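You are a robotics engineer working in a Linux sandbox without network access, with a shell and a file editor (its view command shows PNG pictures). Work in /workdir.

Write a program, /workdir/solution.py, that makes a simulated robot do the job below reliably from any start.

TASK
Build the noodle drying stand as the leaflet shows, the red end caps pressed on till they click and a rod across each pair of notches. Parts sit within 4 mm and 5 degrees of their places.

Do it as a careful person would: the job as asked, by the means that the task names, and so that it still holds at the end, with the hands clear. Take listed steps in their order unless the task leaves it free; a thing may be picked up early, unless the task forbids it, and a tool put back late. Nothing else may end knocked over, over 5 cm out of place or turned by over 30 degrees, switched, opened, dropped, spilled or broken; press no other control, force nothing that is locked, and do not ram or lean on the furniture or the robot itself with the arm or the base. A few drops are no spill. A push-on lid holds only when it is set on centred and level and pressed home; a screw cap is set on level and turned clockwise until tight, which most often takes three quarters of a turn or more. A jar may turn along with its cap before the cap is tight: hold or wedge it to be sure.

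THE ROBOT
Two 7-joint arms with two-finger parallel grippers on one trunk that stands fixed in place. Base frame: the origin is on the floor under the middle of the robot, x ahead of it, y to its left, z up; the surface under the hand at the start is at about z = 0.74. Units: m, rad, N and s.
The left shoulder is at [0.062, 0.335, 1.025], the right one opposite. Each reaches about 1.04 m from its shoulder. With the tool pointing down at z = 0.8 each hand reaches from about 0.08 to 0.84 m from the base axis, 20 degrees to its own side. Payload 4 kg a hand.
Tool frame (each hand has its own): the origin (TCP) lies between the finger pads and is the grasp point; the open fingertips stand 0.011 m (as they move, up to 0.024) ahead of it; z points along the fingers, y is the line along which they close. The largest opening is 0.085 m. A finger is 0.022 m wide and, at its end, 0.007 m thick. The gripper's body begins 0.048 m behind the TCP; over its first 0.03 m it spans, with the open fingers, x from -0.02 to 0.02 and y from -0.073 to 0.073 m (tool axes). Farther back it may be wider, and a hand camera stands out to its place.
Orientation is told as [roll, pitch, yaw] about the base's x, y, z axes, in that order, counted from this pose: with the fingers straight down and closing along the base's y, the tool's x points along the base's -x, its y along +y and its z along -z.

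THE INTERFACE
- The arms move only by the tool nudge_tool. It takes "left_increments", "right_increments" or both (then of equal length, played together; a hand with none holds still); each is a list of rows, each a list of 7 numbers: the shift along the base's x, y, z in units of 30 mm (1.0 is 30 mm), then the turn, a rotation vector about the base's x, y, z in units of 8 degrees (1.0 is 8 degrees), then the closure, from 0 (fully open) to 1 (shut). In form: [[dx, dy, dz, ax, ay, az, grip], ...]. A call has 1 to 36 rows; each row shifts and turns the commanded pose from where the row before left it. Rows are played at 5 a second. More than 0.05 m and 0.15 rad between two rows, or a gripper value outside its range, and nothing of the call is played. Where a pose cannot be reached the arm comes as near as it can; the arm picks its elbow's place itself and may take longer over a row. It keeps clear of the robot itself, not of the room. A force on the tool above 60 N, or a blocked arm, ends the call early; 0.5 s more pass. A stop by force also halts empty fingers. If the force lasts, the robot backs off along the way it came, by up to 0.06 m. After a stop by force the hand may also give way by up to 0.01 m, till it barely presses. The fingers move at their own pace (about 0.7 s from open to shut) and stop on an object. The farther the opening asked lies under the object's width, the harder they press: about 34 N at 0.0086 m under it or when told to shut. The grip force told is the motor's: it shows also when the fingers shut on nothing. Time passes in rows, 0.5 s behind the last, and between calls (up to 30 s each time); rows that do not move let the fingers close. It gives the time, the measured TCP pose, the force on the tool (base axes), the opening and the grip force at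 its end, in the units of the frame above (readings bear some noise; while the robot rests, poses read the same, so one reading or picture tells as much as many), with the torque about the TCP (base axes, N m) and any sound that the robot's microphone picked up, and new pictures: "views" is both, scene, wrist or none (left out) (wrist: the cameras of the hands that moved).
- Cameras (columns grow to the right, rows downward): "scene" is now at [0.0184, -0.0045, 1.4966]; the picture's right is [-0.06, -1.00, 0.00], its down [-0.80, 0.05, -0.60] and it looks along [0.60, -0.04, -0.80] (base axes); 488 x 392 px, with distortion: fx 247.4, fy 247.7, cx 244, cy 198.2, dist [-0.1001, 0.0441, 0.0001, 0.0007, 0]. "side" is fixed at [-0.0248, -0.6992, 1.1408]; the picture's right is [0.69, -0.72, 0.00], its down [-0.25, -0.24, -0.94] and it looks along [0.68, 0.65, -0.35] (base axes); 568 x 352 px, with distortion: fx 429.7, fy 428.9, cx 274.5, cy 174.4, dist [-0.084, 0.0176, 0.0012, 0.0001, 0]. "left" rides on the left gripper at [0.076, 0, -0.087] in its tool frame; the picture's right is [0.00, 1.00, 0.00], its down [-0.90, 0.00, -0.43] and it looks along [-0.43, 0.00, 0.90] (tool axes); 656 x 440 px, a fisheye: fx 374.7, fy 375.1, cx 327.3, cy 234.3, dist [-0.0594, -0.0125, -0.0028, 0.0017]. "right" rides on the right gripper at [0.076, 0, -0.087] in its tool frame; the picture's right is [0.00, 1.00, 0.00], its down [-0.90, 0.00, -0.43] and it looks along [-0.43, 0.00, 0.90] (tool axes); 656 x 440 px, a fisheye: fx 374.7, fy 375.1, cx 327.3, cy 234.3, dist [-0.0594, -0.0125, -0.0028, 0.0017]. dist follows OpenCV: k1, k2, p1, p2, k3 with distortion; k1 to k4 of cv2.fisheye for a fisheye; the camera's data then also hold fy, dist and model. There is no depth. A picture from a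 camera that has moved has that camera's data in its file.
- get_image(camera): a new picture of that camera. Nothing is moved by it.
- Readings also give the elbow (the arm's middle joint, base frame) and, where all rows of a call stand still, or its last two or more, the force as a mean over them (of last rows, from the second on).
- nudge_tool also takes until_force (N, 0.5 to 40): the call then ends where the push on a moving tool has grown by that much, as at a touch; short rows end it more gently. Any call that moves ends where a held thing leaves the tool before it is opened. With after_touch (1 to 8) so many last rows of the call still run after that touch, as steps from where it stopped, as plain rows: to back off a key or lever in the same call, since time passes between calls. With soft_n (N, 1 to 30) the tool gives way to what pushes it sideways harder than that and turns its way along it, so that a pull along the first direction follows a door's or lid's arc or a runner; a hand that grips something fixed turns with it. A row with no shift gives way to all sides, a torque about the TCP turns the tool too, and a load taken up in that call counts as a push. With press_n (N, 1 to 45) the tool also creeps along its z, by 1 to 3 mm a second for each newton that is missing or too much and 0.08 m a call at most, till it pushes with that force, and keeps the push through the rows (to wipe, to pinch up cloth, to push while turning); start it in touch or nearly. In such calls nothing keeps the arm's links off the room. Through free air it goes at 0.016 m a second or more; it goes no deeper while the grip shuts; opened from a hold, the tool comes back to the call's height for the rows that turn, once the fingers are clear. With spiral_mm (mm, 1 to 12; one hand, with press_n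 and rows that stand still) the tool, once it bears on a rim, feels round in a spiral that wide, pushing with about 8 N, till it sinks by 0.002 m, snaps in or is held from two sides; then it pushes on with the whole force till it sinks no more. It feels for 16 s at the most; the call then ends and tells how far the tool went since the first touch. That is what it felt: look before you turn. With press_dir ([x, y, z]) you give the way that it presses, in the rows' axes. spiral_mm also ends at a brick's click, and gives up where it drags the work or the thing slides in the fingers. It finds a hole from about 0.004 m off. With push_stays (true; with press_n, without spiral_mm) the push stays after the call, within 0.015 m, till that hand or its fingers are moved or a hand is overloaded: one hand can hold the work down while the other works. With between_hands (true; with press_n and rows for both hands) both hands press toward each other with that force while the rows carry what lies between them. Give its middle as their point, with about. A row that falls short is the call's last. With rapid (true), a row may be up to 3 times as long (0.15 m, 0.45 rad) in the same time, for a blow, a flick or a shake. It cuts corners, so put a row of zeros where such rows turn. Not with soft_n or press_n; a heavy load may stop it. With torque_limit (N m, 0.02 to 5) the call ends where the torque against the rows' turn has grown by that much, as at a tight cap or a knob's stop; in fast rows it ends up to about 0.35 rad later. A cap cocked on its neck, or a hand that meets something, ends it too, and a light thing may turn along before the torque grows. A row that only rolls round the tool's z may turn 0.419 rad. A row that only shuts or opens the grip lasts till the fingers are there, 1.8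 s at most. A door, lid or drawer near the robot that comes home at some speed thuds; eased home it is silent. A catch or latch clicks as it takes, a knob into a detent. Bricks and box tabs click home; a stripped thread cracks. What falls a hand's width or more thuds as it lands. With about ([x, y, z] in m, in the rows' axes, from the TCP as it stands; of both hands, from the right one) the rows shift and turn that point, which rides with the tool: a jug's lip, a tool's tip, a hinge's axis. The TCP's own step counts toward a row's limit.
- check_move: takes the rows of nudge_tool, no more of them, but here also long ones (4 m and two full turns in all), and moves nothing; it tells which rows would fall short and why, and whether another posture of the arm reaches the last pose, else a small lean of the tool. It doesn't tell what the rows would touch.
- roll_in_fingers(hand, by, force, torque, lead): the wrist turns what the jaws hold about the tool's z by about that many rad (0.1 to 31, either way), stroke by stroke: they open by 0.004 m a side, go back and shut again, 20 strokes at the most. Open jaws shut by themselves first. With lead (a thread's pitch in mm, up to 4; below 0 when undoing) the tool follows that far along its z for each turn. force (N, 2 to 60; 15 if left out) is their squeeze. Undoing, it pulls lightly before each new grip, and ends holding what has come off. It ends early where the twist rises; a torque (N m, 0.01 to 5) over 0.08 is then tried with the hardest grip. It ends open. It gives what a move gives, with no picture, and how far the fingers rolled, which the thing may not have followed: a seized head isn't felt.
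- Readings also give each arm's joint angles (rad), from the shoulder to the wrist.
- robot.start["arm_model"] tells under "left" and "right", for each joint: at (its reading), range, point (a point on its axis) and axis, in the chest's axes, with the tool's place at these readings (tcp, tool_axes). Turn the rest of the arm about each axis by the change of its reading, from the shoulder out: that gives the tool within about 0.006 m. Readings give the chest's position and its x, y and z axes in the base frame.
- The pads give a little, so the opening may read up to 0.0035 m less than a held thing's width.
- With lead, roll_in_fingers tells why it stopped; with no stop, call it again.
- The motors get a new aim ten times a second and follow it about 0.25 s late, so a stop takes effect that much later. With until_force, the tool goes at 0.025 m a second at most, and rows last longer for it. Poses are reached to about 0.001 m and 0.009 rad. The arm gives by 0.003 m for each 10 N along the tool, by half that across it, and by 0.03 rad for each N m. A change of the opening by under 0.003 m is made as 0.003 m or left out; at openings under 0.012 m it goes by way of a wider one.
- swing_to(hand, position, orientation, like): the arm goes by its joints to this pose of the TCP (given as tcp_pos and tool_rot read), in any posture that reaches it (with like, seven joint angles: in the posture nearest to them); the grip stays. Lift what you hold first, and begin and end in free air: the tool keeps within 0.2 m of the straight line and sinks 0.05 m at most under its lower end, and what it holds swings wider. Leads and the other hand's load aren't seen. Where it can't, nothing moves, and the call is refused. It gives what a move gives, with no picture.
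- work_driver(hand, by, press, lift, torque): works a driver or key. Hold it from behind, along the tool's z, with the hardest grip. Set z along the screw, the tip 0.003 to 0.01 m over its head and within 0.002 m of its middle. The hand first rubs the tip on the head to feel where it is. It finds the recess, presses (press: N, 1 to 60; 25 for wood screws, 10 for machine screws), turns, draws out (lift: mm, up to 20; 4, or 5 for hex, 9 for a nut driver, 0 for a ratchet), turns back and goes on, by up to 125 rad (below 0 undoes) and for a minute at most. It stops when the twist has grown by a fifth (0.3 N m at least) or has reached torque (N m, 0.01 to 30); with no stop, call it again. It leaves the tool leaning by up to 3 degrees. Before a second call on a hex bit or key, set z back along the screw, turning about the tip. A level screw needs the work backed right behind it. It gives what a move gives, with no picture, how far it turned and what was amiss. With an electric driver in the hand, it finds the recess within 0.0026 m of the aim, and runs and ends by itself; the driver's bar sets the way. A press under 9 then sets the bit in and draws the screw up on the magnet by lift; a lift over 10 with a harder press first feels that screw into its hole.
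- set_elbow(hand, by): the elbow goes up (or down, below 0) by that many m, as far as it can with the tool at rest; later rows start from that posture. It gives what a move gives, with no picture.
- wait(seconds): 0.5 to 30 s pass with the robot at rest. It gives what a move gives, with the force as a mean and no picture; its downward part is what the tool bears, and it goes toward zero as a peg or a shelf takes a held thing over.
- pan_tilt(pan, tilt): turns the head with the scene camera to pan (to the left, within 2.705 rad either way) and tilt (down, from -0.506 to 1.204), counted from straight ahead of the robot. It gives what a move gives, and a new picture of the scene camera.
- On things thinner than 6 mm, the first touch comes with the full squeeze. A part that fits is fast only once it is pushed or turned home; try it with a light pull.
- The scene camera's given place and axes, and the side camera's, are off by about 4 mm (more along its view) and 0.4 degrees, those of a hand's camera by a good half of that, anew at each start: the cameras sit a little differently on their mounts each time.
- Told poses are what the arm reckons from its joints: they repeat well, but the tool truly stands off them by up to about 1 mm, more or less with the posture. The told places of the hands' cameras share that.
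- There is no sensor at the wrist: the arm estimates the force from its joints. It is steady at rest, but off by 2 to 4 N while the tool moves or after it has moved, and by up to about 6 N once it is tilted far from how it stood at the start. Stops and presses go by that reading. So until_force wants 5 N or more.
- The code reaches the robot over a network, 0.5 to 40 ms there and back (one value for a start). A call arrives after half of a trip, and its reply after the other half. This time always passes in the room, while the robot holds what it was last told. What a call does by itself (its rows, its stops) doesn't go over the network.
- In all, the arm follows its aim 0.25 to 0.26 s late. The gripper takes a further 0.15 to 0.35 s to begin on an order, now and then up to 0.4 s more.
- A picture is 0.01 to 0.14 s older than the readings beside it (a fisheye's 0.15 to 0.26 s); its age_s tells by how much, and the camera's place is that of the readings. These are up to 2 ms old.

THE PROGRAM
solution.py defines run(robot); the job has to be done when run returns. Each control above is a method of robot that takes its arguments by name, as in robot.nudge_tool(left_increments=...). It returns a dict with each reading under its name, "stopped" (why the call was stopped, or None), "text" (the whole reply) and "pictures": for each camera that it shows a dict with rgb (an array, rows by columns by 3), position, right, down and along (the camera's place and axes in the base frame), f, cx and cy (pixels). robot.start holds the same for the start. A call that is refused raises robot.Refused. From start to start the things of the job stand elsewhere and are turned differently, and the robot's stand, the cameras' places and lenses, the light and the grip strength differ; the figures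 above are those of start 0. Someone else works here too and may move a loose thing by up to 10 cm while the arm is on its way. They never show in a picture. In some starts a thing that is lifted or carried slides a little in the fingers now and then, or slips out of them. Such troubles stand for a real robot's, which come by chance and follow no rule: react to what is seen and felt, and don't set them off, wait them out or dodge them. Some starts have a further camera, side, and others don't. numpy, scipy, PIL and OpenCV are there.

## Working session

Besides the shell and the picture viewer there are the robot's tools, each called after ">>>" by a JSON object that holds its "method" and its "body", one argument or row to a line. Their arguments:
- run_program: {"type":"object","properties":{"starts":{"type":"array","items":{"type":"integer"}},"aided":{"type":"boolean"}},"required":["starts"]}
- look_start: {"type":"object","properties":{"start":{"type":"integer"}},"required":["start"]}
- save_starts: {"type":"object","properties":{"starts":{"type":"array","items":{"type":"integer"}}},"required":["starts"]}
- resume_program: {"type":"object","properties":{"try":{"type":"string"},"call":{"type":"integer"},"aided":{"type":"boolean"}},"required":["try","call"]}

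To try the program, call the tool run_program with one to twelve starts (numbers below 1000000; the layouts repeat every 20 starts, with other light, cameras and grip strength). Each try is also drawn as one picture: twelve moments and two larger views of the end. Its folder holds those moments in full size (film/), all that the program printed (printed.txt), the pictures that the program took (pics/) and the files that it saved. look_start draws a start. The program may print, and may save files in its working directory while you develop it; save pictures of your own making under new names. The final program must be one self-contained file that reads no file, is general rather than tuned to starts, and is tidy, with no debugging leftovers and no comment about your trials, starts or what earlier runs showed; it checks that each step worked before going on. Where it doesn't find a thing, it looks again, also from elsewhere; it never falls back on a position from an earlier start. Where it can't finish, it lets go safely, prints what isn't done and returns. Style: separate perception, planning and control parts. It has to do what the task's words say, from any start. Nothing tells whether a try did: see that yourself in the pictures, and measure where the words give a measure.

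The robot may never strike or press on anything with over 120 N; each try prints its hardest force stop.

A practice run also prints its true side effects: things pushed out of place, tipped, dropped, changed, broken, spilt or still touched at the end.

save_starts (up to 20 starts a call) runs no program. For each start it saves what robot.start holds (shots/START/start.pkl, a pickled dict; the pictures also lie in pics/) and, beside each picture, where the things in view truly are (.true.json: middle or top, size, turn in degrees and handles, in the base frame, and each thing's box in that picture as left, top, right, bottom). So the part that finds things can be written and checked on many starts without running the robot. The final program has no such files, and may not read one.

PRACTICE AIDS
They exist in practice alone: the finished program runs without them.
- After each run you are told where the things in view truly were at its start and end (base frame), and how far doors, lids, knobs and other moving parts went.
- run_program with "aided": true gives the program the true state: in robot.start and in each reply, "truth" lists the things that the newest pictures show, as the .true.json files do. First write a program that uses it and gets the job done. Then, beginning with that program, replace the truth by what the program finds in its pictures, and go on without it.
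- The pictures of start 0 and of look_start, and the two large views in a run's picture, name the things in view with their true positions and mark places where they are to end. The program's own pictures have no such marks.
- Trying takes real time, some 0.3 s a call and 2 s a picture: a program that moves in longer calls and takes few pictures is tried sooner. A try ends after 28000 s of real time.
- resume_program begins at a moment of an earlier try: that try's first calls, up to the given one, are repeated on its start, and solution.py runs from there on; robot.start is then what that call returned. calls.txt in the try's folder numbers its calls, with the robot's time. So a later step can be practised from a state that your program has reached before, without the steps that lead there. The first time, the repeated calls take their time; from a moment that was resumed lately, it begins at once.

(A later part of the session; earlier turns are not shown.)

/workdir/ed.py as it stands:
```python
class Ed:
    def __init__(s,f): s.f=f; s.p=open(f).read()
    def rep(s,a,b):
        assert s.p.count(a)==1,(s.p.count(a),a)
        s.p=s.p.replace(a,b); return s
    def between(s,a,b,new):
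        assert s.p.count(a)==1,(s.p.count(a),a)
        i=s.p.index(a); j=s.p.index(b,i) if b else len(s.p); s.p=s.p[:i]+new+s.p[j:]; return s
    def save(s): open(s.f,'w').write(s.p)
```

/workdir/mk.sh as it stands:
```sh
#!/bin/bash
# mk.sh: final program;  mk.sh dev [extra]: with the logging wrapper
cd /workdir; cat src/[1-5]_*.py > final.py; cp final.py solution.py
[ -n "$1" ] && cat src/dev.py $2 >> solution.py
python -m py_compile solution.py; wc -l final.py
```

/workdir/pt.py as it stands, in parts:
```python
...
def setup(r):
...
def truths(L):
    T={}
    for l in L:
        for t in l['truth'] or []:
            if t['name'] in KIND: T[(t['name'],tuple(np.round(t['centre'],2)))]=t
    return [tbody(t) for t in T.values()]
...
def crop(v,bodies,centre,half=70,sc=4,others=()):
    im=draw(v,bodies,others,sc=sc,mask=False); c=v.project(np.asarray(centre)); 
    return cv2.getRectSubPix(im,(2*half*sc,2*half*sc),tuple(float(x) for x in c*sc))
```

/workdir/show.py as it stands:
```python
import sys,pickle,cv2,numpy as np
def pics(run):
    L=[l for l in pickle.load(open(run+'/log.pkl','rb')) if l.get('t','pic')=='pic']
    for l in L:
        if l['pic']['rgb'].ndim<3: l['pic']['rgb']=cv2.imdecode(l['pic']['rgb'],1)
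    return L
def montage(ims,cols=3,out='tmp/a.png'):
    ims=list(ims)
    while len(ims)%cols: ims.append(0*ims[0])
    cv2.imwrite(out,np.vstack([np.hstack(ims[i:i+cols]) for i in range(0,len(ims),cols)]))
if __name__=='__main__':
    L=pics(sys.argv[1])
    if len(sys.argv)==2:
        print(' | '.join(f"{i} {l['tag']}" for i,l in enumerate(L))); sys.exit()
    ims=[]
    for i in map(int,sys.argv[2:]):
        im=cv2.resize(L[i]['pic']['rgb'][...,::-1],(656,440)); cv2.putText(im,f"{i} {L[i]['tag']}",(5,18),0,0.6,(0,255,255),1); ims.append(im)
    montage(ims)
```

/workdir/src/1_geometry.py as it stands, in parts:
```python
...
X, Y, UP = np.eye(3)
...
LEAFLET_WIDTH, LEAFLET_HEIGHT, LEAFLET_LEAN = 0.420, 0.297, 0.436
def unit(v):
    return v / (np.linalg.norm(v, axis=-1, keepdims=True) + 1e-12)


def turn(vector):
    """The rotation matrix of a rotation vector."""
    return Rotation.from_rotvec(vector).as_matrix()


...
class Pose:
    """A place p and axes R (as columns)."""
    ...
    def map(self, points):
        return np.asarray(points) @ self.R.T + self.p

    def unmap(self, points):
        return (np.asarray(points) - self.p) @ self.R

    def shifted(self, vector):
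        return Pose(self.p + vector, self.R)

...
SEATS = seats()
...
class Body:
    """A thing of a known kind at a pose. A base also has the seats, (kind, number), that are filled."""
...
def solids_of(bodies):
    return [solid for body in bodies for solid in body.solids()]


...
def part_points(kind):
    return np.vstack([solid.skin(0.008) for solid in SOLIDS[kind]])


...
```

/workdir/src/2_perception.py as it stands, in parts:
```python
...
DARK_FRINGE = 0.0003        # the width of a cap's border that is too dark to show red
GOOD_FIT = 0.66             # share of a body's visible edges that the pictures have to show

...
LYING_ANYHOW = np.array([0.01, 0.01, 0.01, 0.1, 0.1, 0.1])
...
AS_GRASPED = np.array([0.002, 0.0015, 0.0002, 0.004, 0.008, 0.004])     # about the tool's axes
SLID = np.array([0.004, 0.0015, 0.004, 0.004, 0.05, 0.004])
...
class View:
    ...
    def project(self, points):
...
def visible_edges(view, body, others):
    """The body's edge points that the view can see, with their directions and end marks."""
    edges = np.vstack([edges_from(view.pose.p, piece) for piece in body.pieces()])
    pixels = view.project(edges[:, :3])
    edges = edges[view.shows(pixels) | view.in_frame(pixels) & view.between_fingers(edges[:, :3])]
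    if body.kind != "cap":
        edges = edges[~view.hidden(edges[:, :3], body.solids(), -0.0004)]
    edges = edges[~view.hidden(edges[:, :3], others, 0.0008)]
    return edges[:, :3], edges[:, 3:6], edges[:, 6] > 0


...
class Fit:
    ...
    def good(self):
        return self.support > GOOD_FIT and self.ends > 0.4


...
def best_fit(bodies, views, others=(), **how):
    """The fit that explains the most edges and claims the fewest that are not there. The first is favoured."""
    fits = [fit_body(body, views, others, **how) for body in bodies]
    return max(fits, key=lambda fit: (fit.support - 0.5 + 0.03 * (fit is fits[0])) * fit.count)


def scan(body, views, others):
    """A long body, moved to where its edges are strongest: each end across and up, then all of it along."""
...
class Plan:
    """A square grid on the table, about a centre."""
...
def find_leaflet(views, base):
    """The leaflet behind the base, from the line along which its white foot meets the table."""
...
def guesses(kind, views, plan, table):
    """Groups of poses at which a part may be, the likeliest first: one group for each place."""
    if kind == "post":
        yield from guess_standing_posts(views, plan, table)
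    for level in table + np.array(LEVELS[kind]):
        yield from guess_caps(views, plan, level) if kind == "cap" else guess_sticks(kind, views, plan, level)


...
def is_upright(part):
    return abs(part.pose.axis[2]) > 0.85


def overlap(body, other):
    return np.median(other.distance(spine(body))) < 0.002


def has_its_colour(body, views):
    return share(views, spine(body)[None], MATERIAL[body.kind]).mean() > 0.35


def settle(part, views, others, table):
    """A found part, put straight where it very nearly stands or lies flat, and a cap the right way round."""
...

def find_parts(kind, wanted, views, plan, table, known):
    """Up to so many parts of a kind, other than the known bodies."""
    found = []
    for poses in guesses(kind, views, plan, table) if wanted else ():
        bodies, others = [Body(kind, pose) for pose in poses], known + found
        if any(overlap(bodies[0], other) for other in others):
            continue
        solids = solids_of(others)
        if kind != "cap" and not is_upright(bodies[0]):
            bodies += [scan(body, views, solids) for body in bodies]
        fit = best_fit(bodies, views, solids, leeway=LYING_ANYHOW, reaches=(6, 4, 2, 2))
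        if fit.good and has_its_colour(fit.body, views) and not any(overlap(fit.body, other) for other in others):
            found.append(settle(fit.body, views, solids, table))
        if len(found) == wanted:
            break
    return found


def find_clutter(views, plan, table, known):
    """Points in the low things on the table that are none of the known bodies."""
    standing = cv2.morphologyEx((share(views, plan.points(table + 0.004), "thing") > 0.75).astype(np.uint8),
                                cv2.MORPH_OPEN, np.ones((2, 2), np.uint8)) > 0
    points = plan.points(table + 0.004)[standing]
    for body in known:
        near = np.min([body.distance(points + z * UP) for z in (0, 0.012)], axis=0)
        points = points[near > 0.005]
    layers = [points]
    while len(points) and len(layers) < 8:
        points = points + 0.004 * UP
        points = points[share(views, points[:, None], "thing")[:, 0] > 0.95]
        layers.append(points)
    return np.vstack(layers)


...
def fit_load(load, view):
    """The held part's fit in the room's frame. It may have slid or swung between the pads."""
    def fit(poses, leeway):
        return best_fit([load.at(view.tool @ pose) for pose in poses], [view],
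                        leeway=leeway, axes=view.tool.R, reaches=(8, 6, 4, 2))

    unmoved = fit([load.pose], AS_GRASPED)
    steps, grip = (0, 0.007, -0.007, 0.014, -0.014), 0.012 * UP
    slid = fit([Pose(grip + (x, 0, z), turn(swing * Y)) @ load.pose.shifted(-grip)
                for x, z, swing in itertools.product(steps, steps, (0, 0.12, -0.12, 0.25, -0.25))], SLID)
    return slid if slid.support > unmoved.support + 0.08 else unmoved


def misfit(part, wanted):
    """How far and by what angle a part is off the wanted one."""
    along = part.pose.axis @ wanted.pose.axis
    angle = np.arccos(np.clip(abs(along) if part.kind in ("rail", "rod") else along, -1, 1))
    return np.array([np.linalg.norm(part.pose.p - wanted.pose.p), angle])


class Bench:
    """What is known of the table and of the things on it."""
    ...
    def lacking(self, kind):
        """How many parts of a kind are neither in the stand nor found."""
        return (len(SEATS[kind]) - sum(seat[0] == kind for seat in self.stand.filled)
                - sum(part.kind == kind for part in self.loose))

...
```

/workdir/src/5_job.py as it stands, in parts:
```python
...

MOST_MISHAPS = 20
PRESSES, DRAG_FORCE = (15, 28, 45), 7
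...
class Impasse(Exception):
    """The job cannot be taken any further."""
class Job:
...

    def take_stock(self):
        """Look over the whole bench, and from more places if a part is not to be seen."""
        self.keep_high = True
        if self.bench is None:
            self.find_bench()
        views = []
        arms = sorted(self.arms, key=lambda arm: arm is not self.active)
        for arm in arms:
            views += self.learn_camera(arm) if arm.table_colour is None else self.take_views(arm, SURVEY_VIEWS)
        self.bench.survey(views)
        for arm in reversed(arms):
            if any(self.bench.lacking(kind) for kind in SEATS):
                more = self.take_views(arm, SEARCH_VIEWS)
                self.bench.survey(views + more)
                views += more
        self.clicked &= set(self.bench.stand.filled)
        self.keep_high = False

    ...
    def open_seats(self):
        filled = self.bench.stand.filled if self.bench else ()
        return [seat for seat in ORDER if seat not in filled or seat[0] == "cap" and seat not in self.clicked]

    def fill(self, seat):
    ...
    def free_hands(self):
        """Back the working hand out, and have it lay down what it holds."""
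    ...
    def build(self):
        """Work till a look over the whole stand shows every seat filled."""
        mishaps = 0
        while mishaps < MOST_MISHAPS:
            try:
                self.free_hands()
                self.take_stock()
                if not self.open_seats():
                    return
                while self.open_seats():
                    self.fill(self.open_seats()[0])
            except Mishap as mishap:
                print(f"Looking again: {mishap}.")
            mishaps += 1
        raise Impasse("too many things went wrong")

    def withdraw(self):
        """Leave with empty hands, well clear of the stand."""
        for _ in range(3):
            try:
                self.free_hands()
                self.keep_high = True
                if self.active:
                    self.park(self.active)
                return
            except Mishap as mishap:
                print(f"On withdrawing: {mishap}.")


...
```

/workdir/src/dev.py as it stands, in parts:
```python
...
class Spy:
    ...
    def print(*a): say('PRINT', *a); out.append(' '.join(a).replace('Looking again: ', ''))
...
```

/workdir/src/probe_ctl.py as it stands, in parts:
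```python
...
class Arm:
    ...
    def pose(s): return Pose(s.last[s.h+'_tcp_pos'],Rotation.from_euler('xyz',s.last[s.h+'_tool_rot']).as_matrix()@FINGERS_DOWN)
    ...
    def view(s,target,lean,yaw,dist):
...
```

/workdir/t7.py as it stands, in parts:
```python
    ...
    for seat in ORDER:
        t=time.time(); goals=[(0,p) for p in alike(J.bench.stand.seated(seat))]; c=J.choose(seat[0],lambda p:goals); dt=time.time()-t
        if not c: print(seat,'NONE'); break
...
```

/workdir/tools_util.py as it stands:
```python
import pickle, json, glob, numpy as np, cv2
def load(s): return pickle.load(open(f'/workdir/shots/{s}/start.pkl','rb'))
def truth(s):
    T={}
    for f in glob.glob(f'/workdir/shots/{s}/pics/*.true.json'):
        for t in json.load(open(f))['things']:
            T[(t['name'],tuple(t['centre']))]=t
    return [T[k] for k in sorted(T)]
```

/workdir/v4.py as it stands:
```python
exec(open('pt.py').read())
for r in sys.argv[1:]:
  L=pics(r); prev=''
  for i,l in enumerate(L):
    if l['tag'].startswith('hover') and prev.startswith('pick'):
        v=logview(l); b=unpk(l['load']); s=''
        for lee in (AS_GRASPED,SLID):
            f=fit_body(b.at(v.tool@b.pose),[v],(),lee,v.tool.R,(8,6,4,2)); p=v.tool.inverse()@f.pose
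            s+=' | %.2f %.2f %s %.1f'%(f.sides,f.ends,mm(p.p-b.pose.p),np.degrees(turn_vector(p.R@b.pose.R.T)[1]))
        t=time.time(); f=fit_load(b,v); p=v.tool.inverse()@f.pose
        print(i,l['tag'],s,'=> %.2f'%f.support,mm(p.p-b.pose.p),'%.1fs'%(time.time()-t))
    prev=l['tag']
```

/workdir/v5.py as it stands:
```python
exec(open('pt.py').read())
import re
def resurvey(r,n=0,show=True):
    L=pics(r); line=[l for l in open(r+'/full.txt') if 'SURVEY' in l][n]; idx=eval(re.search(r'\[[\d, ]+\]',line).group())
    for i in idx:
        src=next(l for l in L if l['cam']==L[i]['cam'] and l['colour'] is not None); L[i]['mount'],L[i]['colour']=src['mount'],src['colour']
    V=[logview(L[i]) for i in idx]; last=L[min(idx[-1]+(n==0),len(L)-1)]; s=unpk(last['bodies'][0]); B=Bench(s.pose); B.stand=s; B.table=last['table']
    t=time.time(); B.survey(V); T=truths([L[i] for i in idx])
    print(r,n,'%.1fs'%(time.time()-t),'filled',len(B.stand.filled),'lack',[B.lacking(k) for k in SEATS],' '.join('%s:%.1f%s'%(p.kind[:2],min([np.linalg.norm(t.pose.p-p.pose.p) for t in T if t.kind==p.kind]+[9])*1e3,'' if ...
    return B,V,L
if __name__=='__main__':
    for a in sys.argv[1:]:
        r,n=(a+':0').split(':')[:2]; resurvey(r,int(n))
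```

View /workdir/tmp/a.png

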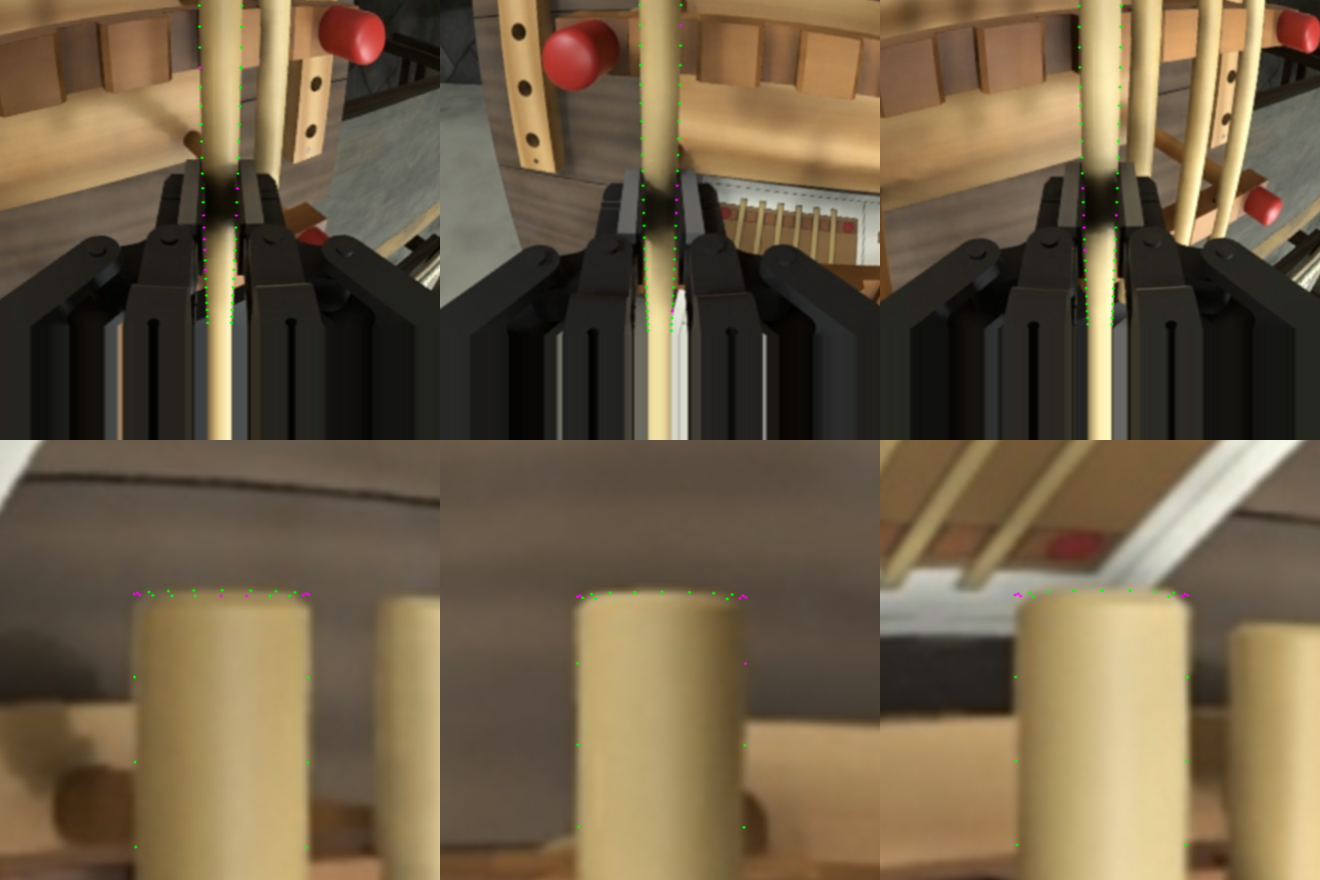

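```bash
cd /workdir && python - <<'E'
from ed import Ed
e=Ed('src/2_perception.py')
e.rep('''    pixels = view.project(edges[:, :3])
    edges = edges[view.shows''','''    edges = edges[np.abs((unit(edges[:, :3] - view.pose.p) * edges[:, 3:6]).sum(1)) < 0.9 + (edges[:, 6] == 0)]
    pixels = view.project(edges[:, :3])
    edges = edges[view.shows''')
e.between('''    unmoved = fit([load.pose], AS_GRASPED)''','def misfit(','''    best, slid = fit([load.pose], AS_GRASPED), fit([load.pose], SLID)
    if not best.good:
        steps, grip = (0, 0.007, -0.007, 0.014, -0.014), 0.012 * UP
        slid = fit([Pose(grip + (x, 0, z), turn(swing * Y)) @ load.pose.shifted(-grip)
                    for x, z, swing in itertools.product(steps, steps, (0, 0.12, -0.12, 0.25, -0.25))], SLID)
    return slid if slid.support > best.support + 0.08 else best


''')
e.save()
E
sed -i "s/c=J.choose(seat\[0\],/c=J.choose([p for p in J.bench.loose if p.kind==seat[0]],/" t7.py
cat > v7.py <<'E'
exec(open('v5.py').read().split("if __name__")[0])
def margins(V,B,T):
    plan=Plan(B.stand.pose.p+0.05*Y,0.55,0.002); known=[B.stand,B.leaflet]; s=''
    for kind in ("rail","post","cap","rod"):
        tr,fa=[],[]
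        for poses in guesses(kind,V,plan,B.table):
            bodies=[Body(kind,p) for p in poses]
            if any(overlap(bodies[0],o) for o in known): continue
            so=solids_of(known)
            if kind!='cap' and not is_upright(bodies[0]): bodies+=[scan(b,V,so) for b in bodies]
            f=best_fit(bodies,V,so,leeway=LYING_ANYHOW,reaches=(6,4,2,2))
            if not has_its_colour(f.body,V) or any(overlap(f.body,o) for o in known): continue
            if min(np.linalg.norm(t.pose.p-f.pose.p) for t in T if t.kind==kind)<0.005 or kind=='cap' and f.support>0.7: tr.append(round(float(f.support),2)); known.append(f.body)
            else: fa.append((round(float(f.support),2),round(float(f.ends),2)))
        s+='\n   %s true %s false %s'%(kind,sorted(tr),sorted(fa)[::-1][:3])
    print(s[1:])
for r in sys.argv[1:]:
    if '012' in r:
        L,out=setup(r); V=out['left'][0][5:]+out['right'][0][5:]; B=Bench(out['right'][1]); B.leaflet=find_leaflet(V,B.stand.pose); print(r)
    else: B,V,L=resurvey(r)
    margins(V,B,truths(L[:20]))
E
(python v7.py runs/013_start8 runs/012_start2 runs/012_start11 > tmp/o1 &  python v7.py runs/013_start6 runs/012_start15 >tmp/o2; wait); cat tmp/o1 tmp/o2; python v4.py runs/013_start8 | cut -c1-16,60-200
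```

```text
runs/013_start8 0 16.9s filled 0 lack [1, 0, 0, 0] ra:0.9 ra:1.2 po:1.0 po:1.1 po:1.1 ca:1.2 ca:0.8 ca:1.0 ca:58.6 ro:0.9 ro:0.9 ro:1.2 ro:0.9 ro:1.0 ro:0.6
   rail true [0.86, 0.93] false [(0.61, 0.55), (0.54, 0.34), (0.04, 0.07)]
   post true [0.66, 0.79, 0.8, 0.81] false [(0.58, 0.71), (0.49, 0.41), (0.48, 0.57)]
   cap true [0.91, 0.94, 0.95, 0.98] false [(0.55, 0.39), (0.5, 0.21), (0.39, 0.13)]
   rod true [0.83, 0.83, 0.85, 0.86, 0.86, 0.9] false [(0.67, 0.8), (0.4, 0.56), (0.34, 0.41)]
runs/012_start2
   rail true [0.9, 0.91] false [(0.49, 0.52), (0.45, 0.49), (0.41, 0.44)]
   post true [0.68, 0.71, 0.77, 0.8] false [(0.46, 0.61), (0.44, 0.08), (0.43, 0.4)]
   cap true [0.94, 0.97, 0.98, 0.99] false [(0.33, 0.28), (0.32, 0.24), (0.2, 0.5)]
   rod true [0.72, 0.75, 0.78, 0.78, 0.82, 0.82] false [(0.51, 0.27), (0.49, 0.28), (0.47, 0.45)]
runs/012_start11
   rail true [0.84, 0.94] false [(0.5, 0.32), (0.05, 0.09)]
   post true [0.7, 0.72, 0.76, 0.79] false [(0.67, 0.74), (0.52, 0.34), (0.5, 0.54)]
   cap true [0.96, 0.98, 0.99, 0.99] false [(0.48, 0.29), (0.43, 0.36), (0.41, 0.39)]
   rod true [0.89, 0.9, 0.91, 0.91, 0.92, 0.93] false [(0.49, 0.83), (0.46, 0.21), (0.43, 0.75)]
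runs/013_start6 0 9.0s filled 0 lack [0, 0, 0, 0] ra:1.3 ra:1.6 po:0.7 po:0.8 po:0.6 po:0.9 ca:1.1 ca:1.0 ca:113.3 ca:1.3 ro:1.4 ro:1.5 ro:2.1 ro:1.5 ro:1.8 ro:1.7
   rail true [0.87, 0.94] false [(0.47, 0.26), (0.41, 0.34)]
   post true [0.73, 0.76, 0.77, 0.79] false [(0.72, 0.81), (0.71, 0.66), (0.52, 0.47)]
   cap true [0.87, 0.92, 0.98, 0.98] false [(0.37, 0.34), (0.35, 0.3), (0.34, 0.29)]
   rod true [0.81, 0.82, 0.83, 0.84, 0.85, 0.9] false [(0.67, 0.95), (0.59, 0.62), (0.45, 0.46)]
runs/012_start15
   rail true [0.87, 0.95] false [(0.42, 0.4), (0.34, 0.38), (0.29, 0.34)]
   post true [0.71, 0.74, 0.75, 0.79] false [(0.53, 0.46), (0.52, 0.35), (0.5, 0.67)]
   cap true [0.97, 0.97, 0.97, 0.98] false [(0.56, 0.47), (0.47, 0.44), (0.44, 0.41)]
   rod true [0.83, 0.83, 0.84, 0.84, 0.93, 0.93] false [(0.51, 0.27), (0.48, 0.37), (0.37, 0.61)]
21 hover post0  3 [0.7, 0.8, -0.5] 0.0 => 0.84 [0.4, 0.9, -0.0] 0.0s
25 hover post1  80 [0.5, 0.6, -0.6] -0.2 => 0.87 [0.1, 0.6, -0.1] 0.0s
28 hover post2  89 [0.9, 0.9, 0.2] 0.9 => 0.83 [-0.0, 0.9, -0.1] 0.0s
32 hover post3  .85 [0.1, 0.6, -0.9] -0.3 => 0.88 [-0.4, 0.6, -0.1] 0.0s
35 hover rail0   [1.1, 0.7, 0.2] 1.2 => 0.76 [0.8, 0.7, 0.0] 0.0s
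38 hover rail1  .64 [-0.5, 0.6, -0.0] -0.1 => 0.81 [-0.5, 0.6, -0.0] 0.0s
41 hover cap0  | [0.2, 0.5, 0.1] 0.8 => 0.86 [0.3, 0.5, -0.0] 0.0s
48 hover cap1  | [-0.4, 0.5, 0.8] 0.4 => 0.86 [0.1, 0.5, 0.0] 0.0s
51 hover cap2  | [0.1, 0.7, 0.2] -0.6 => 0.80 [0.2, 0.7, 0.0] 0.0s
58 hover cap3  |4 [0.0, 0.6, -0.2] -0.4 => 0.86 [-0.1, 0.6, 0.0] 0.0s
61 hover rod0  |5 [0.4, 0.2, -0.4] -0.7 => 0.87 [0.4, 0.2, -0.0] 0.0s
64 hover rod1  |5 [0.3, -0.2, -0.6] 1.2 => 0.83 [0.2, -0.2, -0.0] 0.0s
67 hover rod2  |85 [0.0, 0.0, -0.9] 1.4 => 0.79 [-0.0, -0.0, -0.0] 0.0s
72 hover rod3  | [0.3, 0.0, -0.7] 0.4 => 0.84 [0.3, 0.0, -0.0] 0.0s
78 hover rod4  |9 [0.0, -0.2, -1.3] -0.5 => 0.77 [0.1, -0.2, -0.0] 0.0s
81 hover rod5  |54 [1.0, -0.1, -0.4] -0.2 => 0.71 [1.0, -0.0, -0.0] 0.0s
```

```bash
cd /workdir && sed -i "s/            else: fa.append((round(float(f.support),2),round(float(f.ends),2)))/            else:\n                fa.append((round(float(f.support),2),round(float(f.ends),2)))\n                if f.support>0.57: FALSE.append((f,max(V,key=lambda v:len(visible_edges(v,f.body,so)[0])\/np.linalg.norm(v.pose.p-f.pose.p))))/; s/^def margins/FALSE=[]\ndef margins/" v7.py && cat >> v7.py <<'E'
ims=[]
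for f,v in FALSE:
    im=crop(v,[f.body],f.pose.p,150,1); cv2.putText(im,'%s %.2f %.2f z%.3f'%(f.body.kind,f.sides,f.ends,f.pose.p[2]),(3,14),0,0.5,(0,255,255),1); ims.append(im)
if ims: montage(ims,4)
E
python v7.py runs/013_start8 runs/013_start6 runs/012_start11 >/dev/null
```

```text
(no output)
```

View /workdir/tmp/a.png

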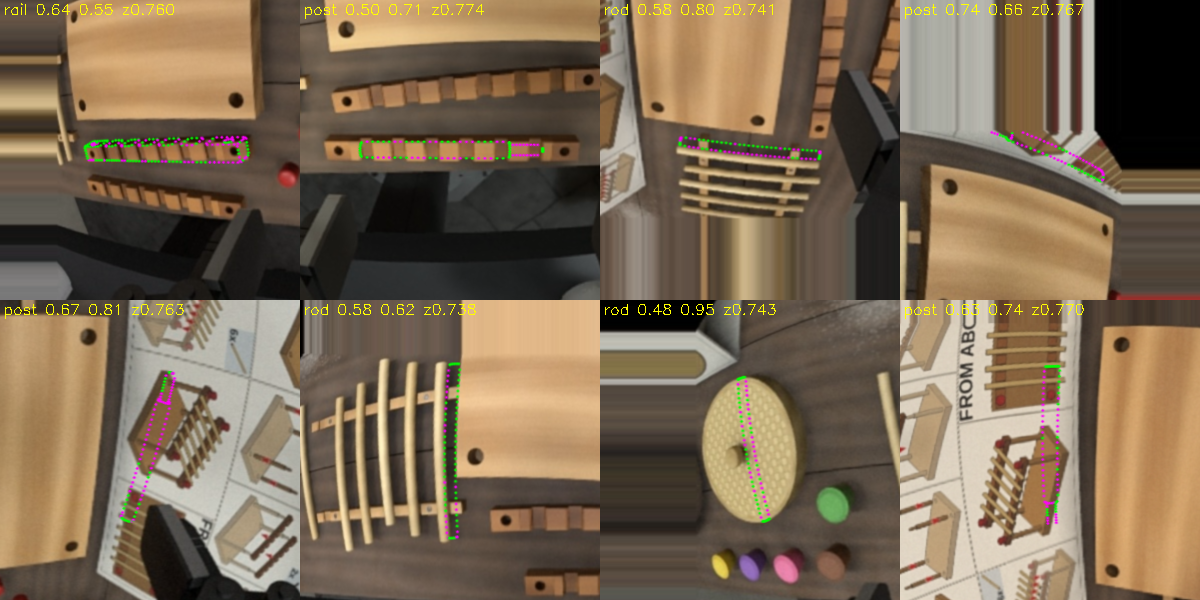

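```bash
cd /workdir && python - <<'E'
from ed import Ed
e=Ed('src/2_perception.py')
e.rep("GOOD_FIT = 0.66             # share of a body's visible edges that the pictures have to show",
"GOOD_FIT, SURE_FIT = 0.6, 0.75      # shares of a body's visible edges that the pictures show")
e.rep("return self.support > GOOD_FIT and self.ends > 0.4","return self.support > GOOD_FIT and self.sides > 0.52 and self.ends > 0.4")
e.between("def find_parts(","def find_clutter(",'''def could_be_there(part, table, known):
    """Whether a part is not in the table, in a known body or behind the leaflet."""
    for body in known:
        inside = body.pose.unmap(part.pose.p)
        behind = inside[0] > inside[2] * np.tan(LEAFLET_LEAN) - 0.005 and abs(inside[1]) < LEAFLET_WIDTH / 2
        if overlap(part, body) or body.kind == "leaflet" and behind:
            return False
    return part.pose.map(part_points(part.kind))[:, 2].min() > table - 0.004


def find_parts(kind, wanted, views, plan, table, known):
    """Up to so many parts of a kind, other than the known bodies. Doubtful ones count only if no sure ones do."""
    def take(fit):
        if len(found) < wanted and could_be_there(fit.body, table, known + found):
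            found.append(settle(fit.body, views, solids_of(known + found), table))

    found, doubtful = [], []
    for poses in guesses(kind, views, plan, table) if wanted else ():
        bodies, solids = [Body(kind, pose) for pose in poses], solids_of(known + found)
        if not could_be_there(bodies[0], table, known + found):
            continue
        if kind != "cap" and not is_upright(bodies[0]):
            bodies += [scan(body, views, solids) for body in bodies]
        fit = best_fit(bodies, views, solids, leeway=LYING_ANYHOW, reaches=(6, 4, 2, 2))
        if fit.good and has_its_colour(fit.body, views):
            take(fit) if fit.support > SURE_FIT - 0.1 * is_upright(fit.body) else doubtful.append(fit)
        if len(found) == wanted:
            break
    for fit in sorted(doubtful, key=lambda fit: -fit.support):
        take(fit)
    return found


''')
e.save()
e=Ed('src/5_job.py')
e.rep('''    def take_stock(self):
        """Look over the whole bench, and from more places if a part is not to be seen."""''','''    def take_stock(self, thorough):
        """Look over the whole bench, and from more places if asked to or if a part is not to be seen."""''')
e.rep("            if any(self.bench.lacking(kind) for kind in SEATS):","            if thorough or any(self.bench.lacking(kind) for kind in SEATS):")
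e.between("        mishaps = 0\n","    def withdraw",'''        setbacks = []
        for _ in range(MOST_MISHAPS):
            try:
                self.free_hands()
                self.take_stock(thorough=setbacks.count(self.open_seats()) % 3 == 2)
                if not self.open_seats():
                    return
                while self.open_seats():
                    self.fill(self.open_seats()[0])
            except Mishap as mishap:
                print(f"Looking again: {mishap}.")
                setbacks.append(self.open_seats())
                if setbacks.count(setbacks[-1]) > MOST_TRIES:
                    break
        raise Impasse("too many things went wrong")

''')
e.rep("MOST_MISHAPS = 20","MOST_MISHAPS, MOST_TRIES = 24, 8        # in all, and over one seat")
e.save()
E
python v5.py runs/013_start6 runs/013_start8 runs/013_start6:3 runs/013_start6:7; python t7.py 2 | tail -4 | cut -c1-200; grep -n "c273" runs/013_start6/full.txt | head -2; sed -n 246,253p runs/013_start6/calls.txt | cut -c1-150
```

```text
runs/013_start6 0 8.8s filled 0 lack [0, 0, 0, 0] ra:1.3 ra:1.6 po:0.7 po:0.8 po:0.6 po:0.9 ca:1.1 ca:1.0 ca:113.3 ca:1.3 ro:1.4 ro:1.5 ro:2.1 ro:1.5 ro:1.8 ro:1.7
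runs/013_start8 0 8.2s filled 0 lack [0, 0, 0, 0] ra:0.9 ra:1.2 po:1.0 po:1.1 po:1.1 po:0.9 ca:1.2 ca:0.8 ca:1.0 ca:58.6 ro:0.9 ro:0.9 ro:1.2 ro:0.9 ro:1.0 ro:0.6
runs/013_start6 3 8.9s filled 2 lack [0, 0, 0, 0] ra:1.5 ra:1.3 po:0.6 po:0.6 ca:1.3 ca:1.0 ca:113.4 ca:1.6 ro:1.1 ro:0.6 ro:0.9 ro:1.1 ro:1.1 ro:1.2
runs/013_start6 7 7.2s filled 5 lack [0, 0, 0, 0] ra:1.2 ca:1.2 ca:1.5 ca:113.0 ca:1.0 ro:1.2 ro:2.3 ro:1.7 ro:1.5 ro:1.6 ro:1.2
2 [0, 0, 0, 0] () [-0.8  0.5 -0.6  1.1  0.3  1.6  1.8]
('post', 0) NONE
207: 574.5 c273   look 97 survey left
208: 574.5 c273   refit_stand base 0.92 0.81 n3446 [0.2, 0.3, 0.5] rot 0.2 
246 524.6 s get_image
247 525.6 s nudge_tool
248 528.3 s nudge_tool
249 529.8 s nudge_tool
250 531.4 s nudge_tool
251 532.5 s nudge_tool
252 539.1 s nudge_tool
253 540.6 s nudge_tool
```

```bash
cd /workdir && sed -n 8,30p t7.py | cut -c1-220
```

```text
    s,q=self.chain.follow(self.posture.joints,poses); put(self,Posture(self.chain,poses[-1],q)); mv.top=max(p.p[2] for p in poses); mv.s=s
Arm.move=mv
def unw(a): put(a,Posture(a.chain,a.home,a.chain.follow(np.array(PARKED_JOINTS),[a.home]*5)[1]))
Arm.unwind=unw
def mkjob(r):
    L,o=setup(f'runs/012_start{r}'); V=o['left'][0]+o['right'][0]; V=[V[i] for i in (5,6,7,8,9,15,16,17,18,19) if i<len(V)]
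    rb=R(); rb.start=load(r); J=Job(rb); J.bench=Bench(o['right'][1]); J.bench.survey(V)
    for a in J.arms: unw(a)
    return J
if __name__=='__main__':
  for r in map(int,sys.argv[1:]):
    J=mkjob(r); print(r,[J.bench.lacking(k) for k in SEATS],J.bench.stand.filled,np.round(J.arms[0].posture.joints,1))
    for seat in ORDER:
        t=time.time(); goals=[(0,p) for p in alike(J.bench.stand.seated(seat))]; c=J.choose([p for p in J.bench.loose if p.kind==seat[0]],lambda p:goals); dt=time.time()-t
        if not c: print(seat,'NONE'); break
        a,part,stop=c; cr=J.space(part).crowding(stop.tool,stop.shifts(),THICKNESS[part.kind]+FINGER_PLAY); a.opening=THICKNESS[part.kind]+FINGER_PLAY
        J.travel(a,stop.entry); a.go(stop.tool); J.bench.loose.remove(part); a.load=in_hand(part,a.tool); a.opening=0; a.shift(first_lift(part)+stop.way_out*0.3)
        t=time.time(); rel=J.plan_release(a,seat,False); J.travel(a,rel.tool.shifted((SINKING[seat[0]]+HOVER)*UP))
        print(seat[0],a.hand[0],'%.1fs'%dt,tl(stop.tool),'c%.1f+%.1f'%(stop.cost,cr),'->',tl(rel.tool),'top %.2f s%.1f %.1fs'%(mv.top,mv.s,time.time()-t))
        a.go(rel.tool); a.load=None; a.opening=0.03; a.go(rel.entry); J.bench.stand=J.bench.stand.including(seat)
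```

```bash
cd /workdir && ./mk.sh dev
```

```text
1914 final.py
```

>>> {"method": "resume_program", "body": {
  "try": "013_start6",
  "call": 251,
  "aided": true
}}

```text
start 6: the program ran to its end; ended at 2049 s after 487 calls; force stops 0; side effects: none; picture: runs/014_start6/film.png
truly, at the start (base frame, m): wooden base middle [0.433, -0.133, 0.755], turned -92.0 degrees; post middle [0.508, -0.437, 0.831], turned -90.0 degrees; post middle [0.453, -0.437, 0.831], turned -90.0 degrees; post middle [0.398, -0.437, 0.831], turned -90.0 degrees; post middle [0.343, -0.437, 0.831], turned -90.0 degrees; notched rail middle [0.314, -0.157, 0.75], turned -88.0 degrees; notched rail middle [0.246, -0.19, 0.75], turned -88.0 degrees; noodle rod middle [0.383, 0.034, 0.758], turned -90.0 degrees; noodle rod middle [0.39, 0.07, 0.758], turned -90.0 degrees; noodle rod middle [0.404, 0.106, 0.758], turned -89.0 degrees; noodle rod middle [0.383, 0.14, 0.758], turned -90.0 degrees; noodle rod middle [0.374, 0.175, 0.758], turned -90.0 degrees; noodle rod middle [0.387, 0.261, 0.746], turned -85.0 degrees; red end cap middle [0.429, -0.37, 0.751], turned -22.0 degrees; red end cap middle [0.394, -0.325, 0.751], turned -113.0 degrees; red end cap middle [0.34, -0.352, 0.751], turned -101.0 degrees
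truly, at the end (base frame, m): wooden base middle [0.437, -0.147, 0.755], turned -91.0 degrees; post middle [0.499, -0.026, 0.836], turned -90.0 degrees; post middle [0.378, -0.024, 0.836], turned -94.0 degrees; post middle [0.529, -0.198, 0.748], turned -4.0 degrees; post middle [0.374, -0.269, 0.836], turned -91.0 degrees; notched rail middle [0.314, -0.157, 0.75], turned -88.0 degrees; notched rail middle [0.232, -0.107, 0.75], turned -88.0 degrees; noodle rod middle [0.383, 0.034, 0.758], turned -90.0 degrees; noodle rod middle [0.39, 0.07, 0.758], turned -90.0 degrees; noodle rod middle [0.404, 0.106, 0.758], turned -89.0 degrees; noodle rod middle [0.383, 0.14, 0.758], turned -90.0 degrees; noodle rod middle [0.374, 0.175, 0.758], turned -90.0 degrees; noodle rod middle [0.387, 0.261, 0.746], turned -85.0 degrees; red end cap middle [0.429, -0.37, 0.751], turned -22.0 degrees; red end cap middle [0.394, -0.325, 0.751], turned -113.0 degrees; red end cap middle [0.34, -0.352, 0.751], turned -101.0 degrees
no post was found that can be grasped. | no post was found that can be grasped. | no post was found that can be grasped. | no post was found that can be grasped. | no post was found that can be grasped. | no post was found that can be grasped. | no post was found that can be grasped. | no post was found that can be grasped. | no post was found that can be grasped. | Giving up: too many things went wrong. | Not done: post 3, rail 1, rail 2, cap 1, cap 2, cap 3, cap 4, rod 1, rod 2, rod 3, rod 4, rod 5, rod 6. cpu 642 pics 226
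```

```bash
cd /workdir; sed -i 's/J.bench.survey(V)$/J.bench.survey(V); J.keep_high=False/' t7.py; cut -c1-260 runs/014_start6/full.txt | grep -v "look.*survey" | head -24; python show.py runs/014_start6 0 5 7 15 17 19
```

```text
 537.0 c3     pan_tilt 
 567.0 c23 CAM [2.5, -0.7, 2.3, 0.3, 3.2, 6.6] terr [0.3, -0.6, -1.0] tilt 0
 599.2 c44 CAM [0.1, 2.8, -2.9, -1.0, -2.8, -1.8] terr [-0.2, 0.0, -0.1] tilt 0
 599.2 c44   refit_stand base 0.94 0.76 n1454 [0.4, -0.2, -0.3] rot 0.2 
 599.2 c44   check_seat post 0.90 0.89 n419 [0.1, 0.3, 0.5] rot 0.4 
 599.2 c44   check_seat post 0.96 0.88 n559 [-0.1, -0.4, -0.4] rot 0.2 
 599.2 c44   check_seat post 0.93 0.84 n563 [-0.2, -1.0, 0.9] rot 0.2 
 599.2 c44 SURVEY 20.9s [5, 6, 7, 8, 9, 15, 16, 17, 18, 19] filled 3 lacking [1, 0, 0, 0] []
 647.5 c59   refit_stand base 0.95 0.90 n3958 [-0.1, -0.3, 0.1] rot 0.1 
 647.5 c59   check_seat post 0.91 0.87 n596 [0.2, 0.3, 0.3] rot 0.1 
 647.5 c59   check_seat post 0.95 0.84 n702 [-0.1, -0.4, -0.2] rot 0.2 
 647.5 c59   check_seat post 0.91 0.89 n893 [-0.1, -0.8, 0.6] rot 0.0 
 647.5 c59 SURVEY 25.0s [5, 6, 7, 8, 9, 15, 16, 17, 18, 19, 20, 21, 22, 23, 24, 25, 26] filled 3 lacking [1, 0, 0, 0] []
 703.2 c74   refit_stand base 0.94 0.90 n5409 [0.0, 0.1, -0.2] rot 0.1 
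 703.2 c74   check_seat post 0.89 0.87 n1011 [0.2, 0.2, 0.1] rot 0.1 
 703.2 c74   check_seat post 0.95 0.85 n1045 [-0.1, -0.1, -0.1] rot 0.0 
 703.2 c74   check_seat post 0.90 0.88 n1068 [-0.1, -0.8, 0.6] rot 0.1 
 703.2 c74 SURVEY 30.7s [5, 6, 7, 8, 9, 15, 16, 17, 18, 19, 20, 21, 22, 23, 24, 25, 26, 27, 28, 29, 30, 31, 32, 33] filled 3 lacking [1, 0, 0, 0] []
 703.2 c74   choose 0.0s
 703.2 c74   choose 0.0s
 703.2 c74   choose 0.0s
 703.2 c74   choose 0.0s
 703.2 c74 PRINT Looking again: no post was found that can be grasped.
 769.7 c95   refit_stand base 0.96 0.93 n2770 [-0.1, 0.1, 0.3] rot 0.1 
```

View /workdir/tmp/a.png

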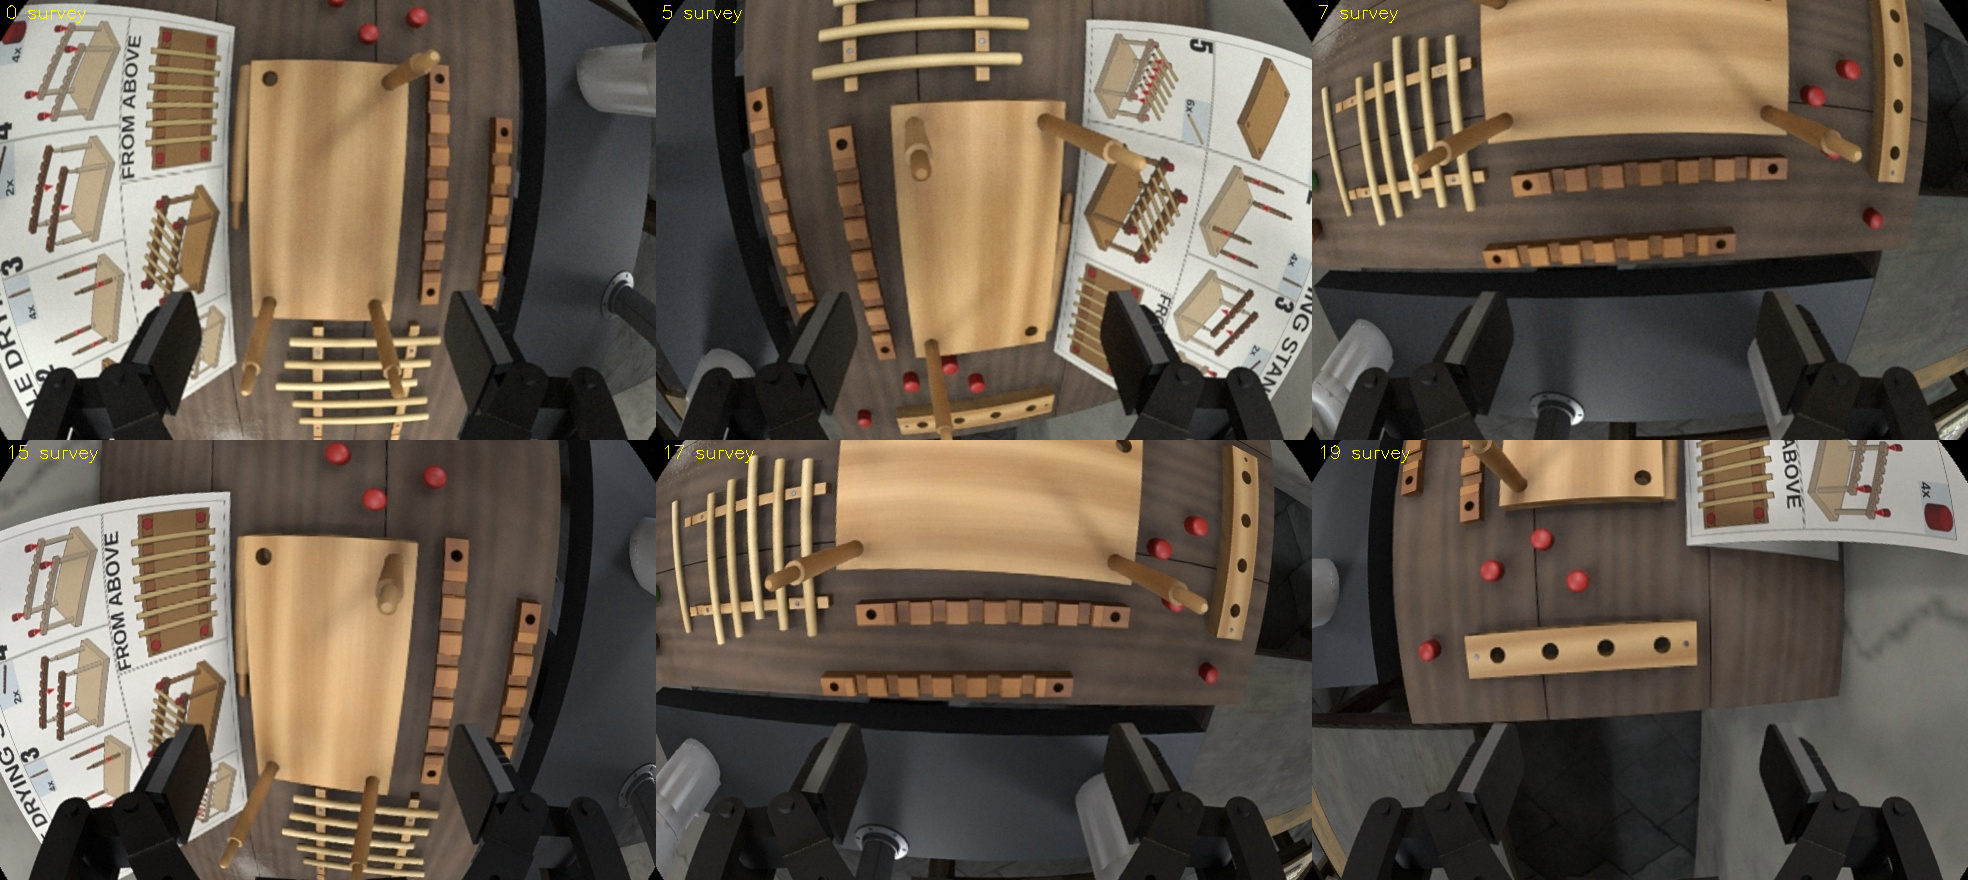

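```bash
cd /workdir && echo "MOST_TRIES = 2" > src/x_short.py && ./mk.sh dev src/x_short.py
```

```text
1914 final.py
```

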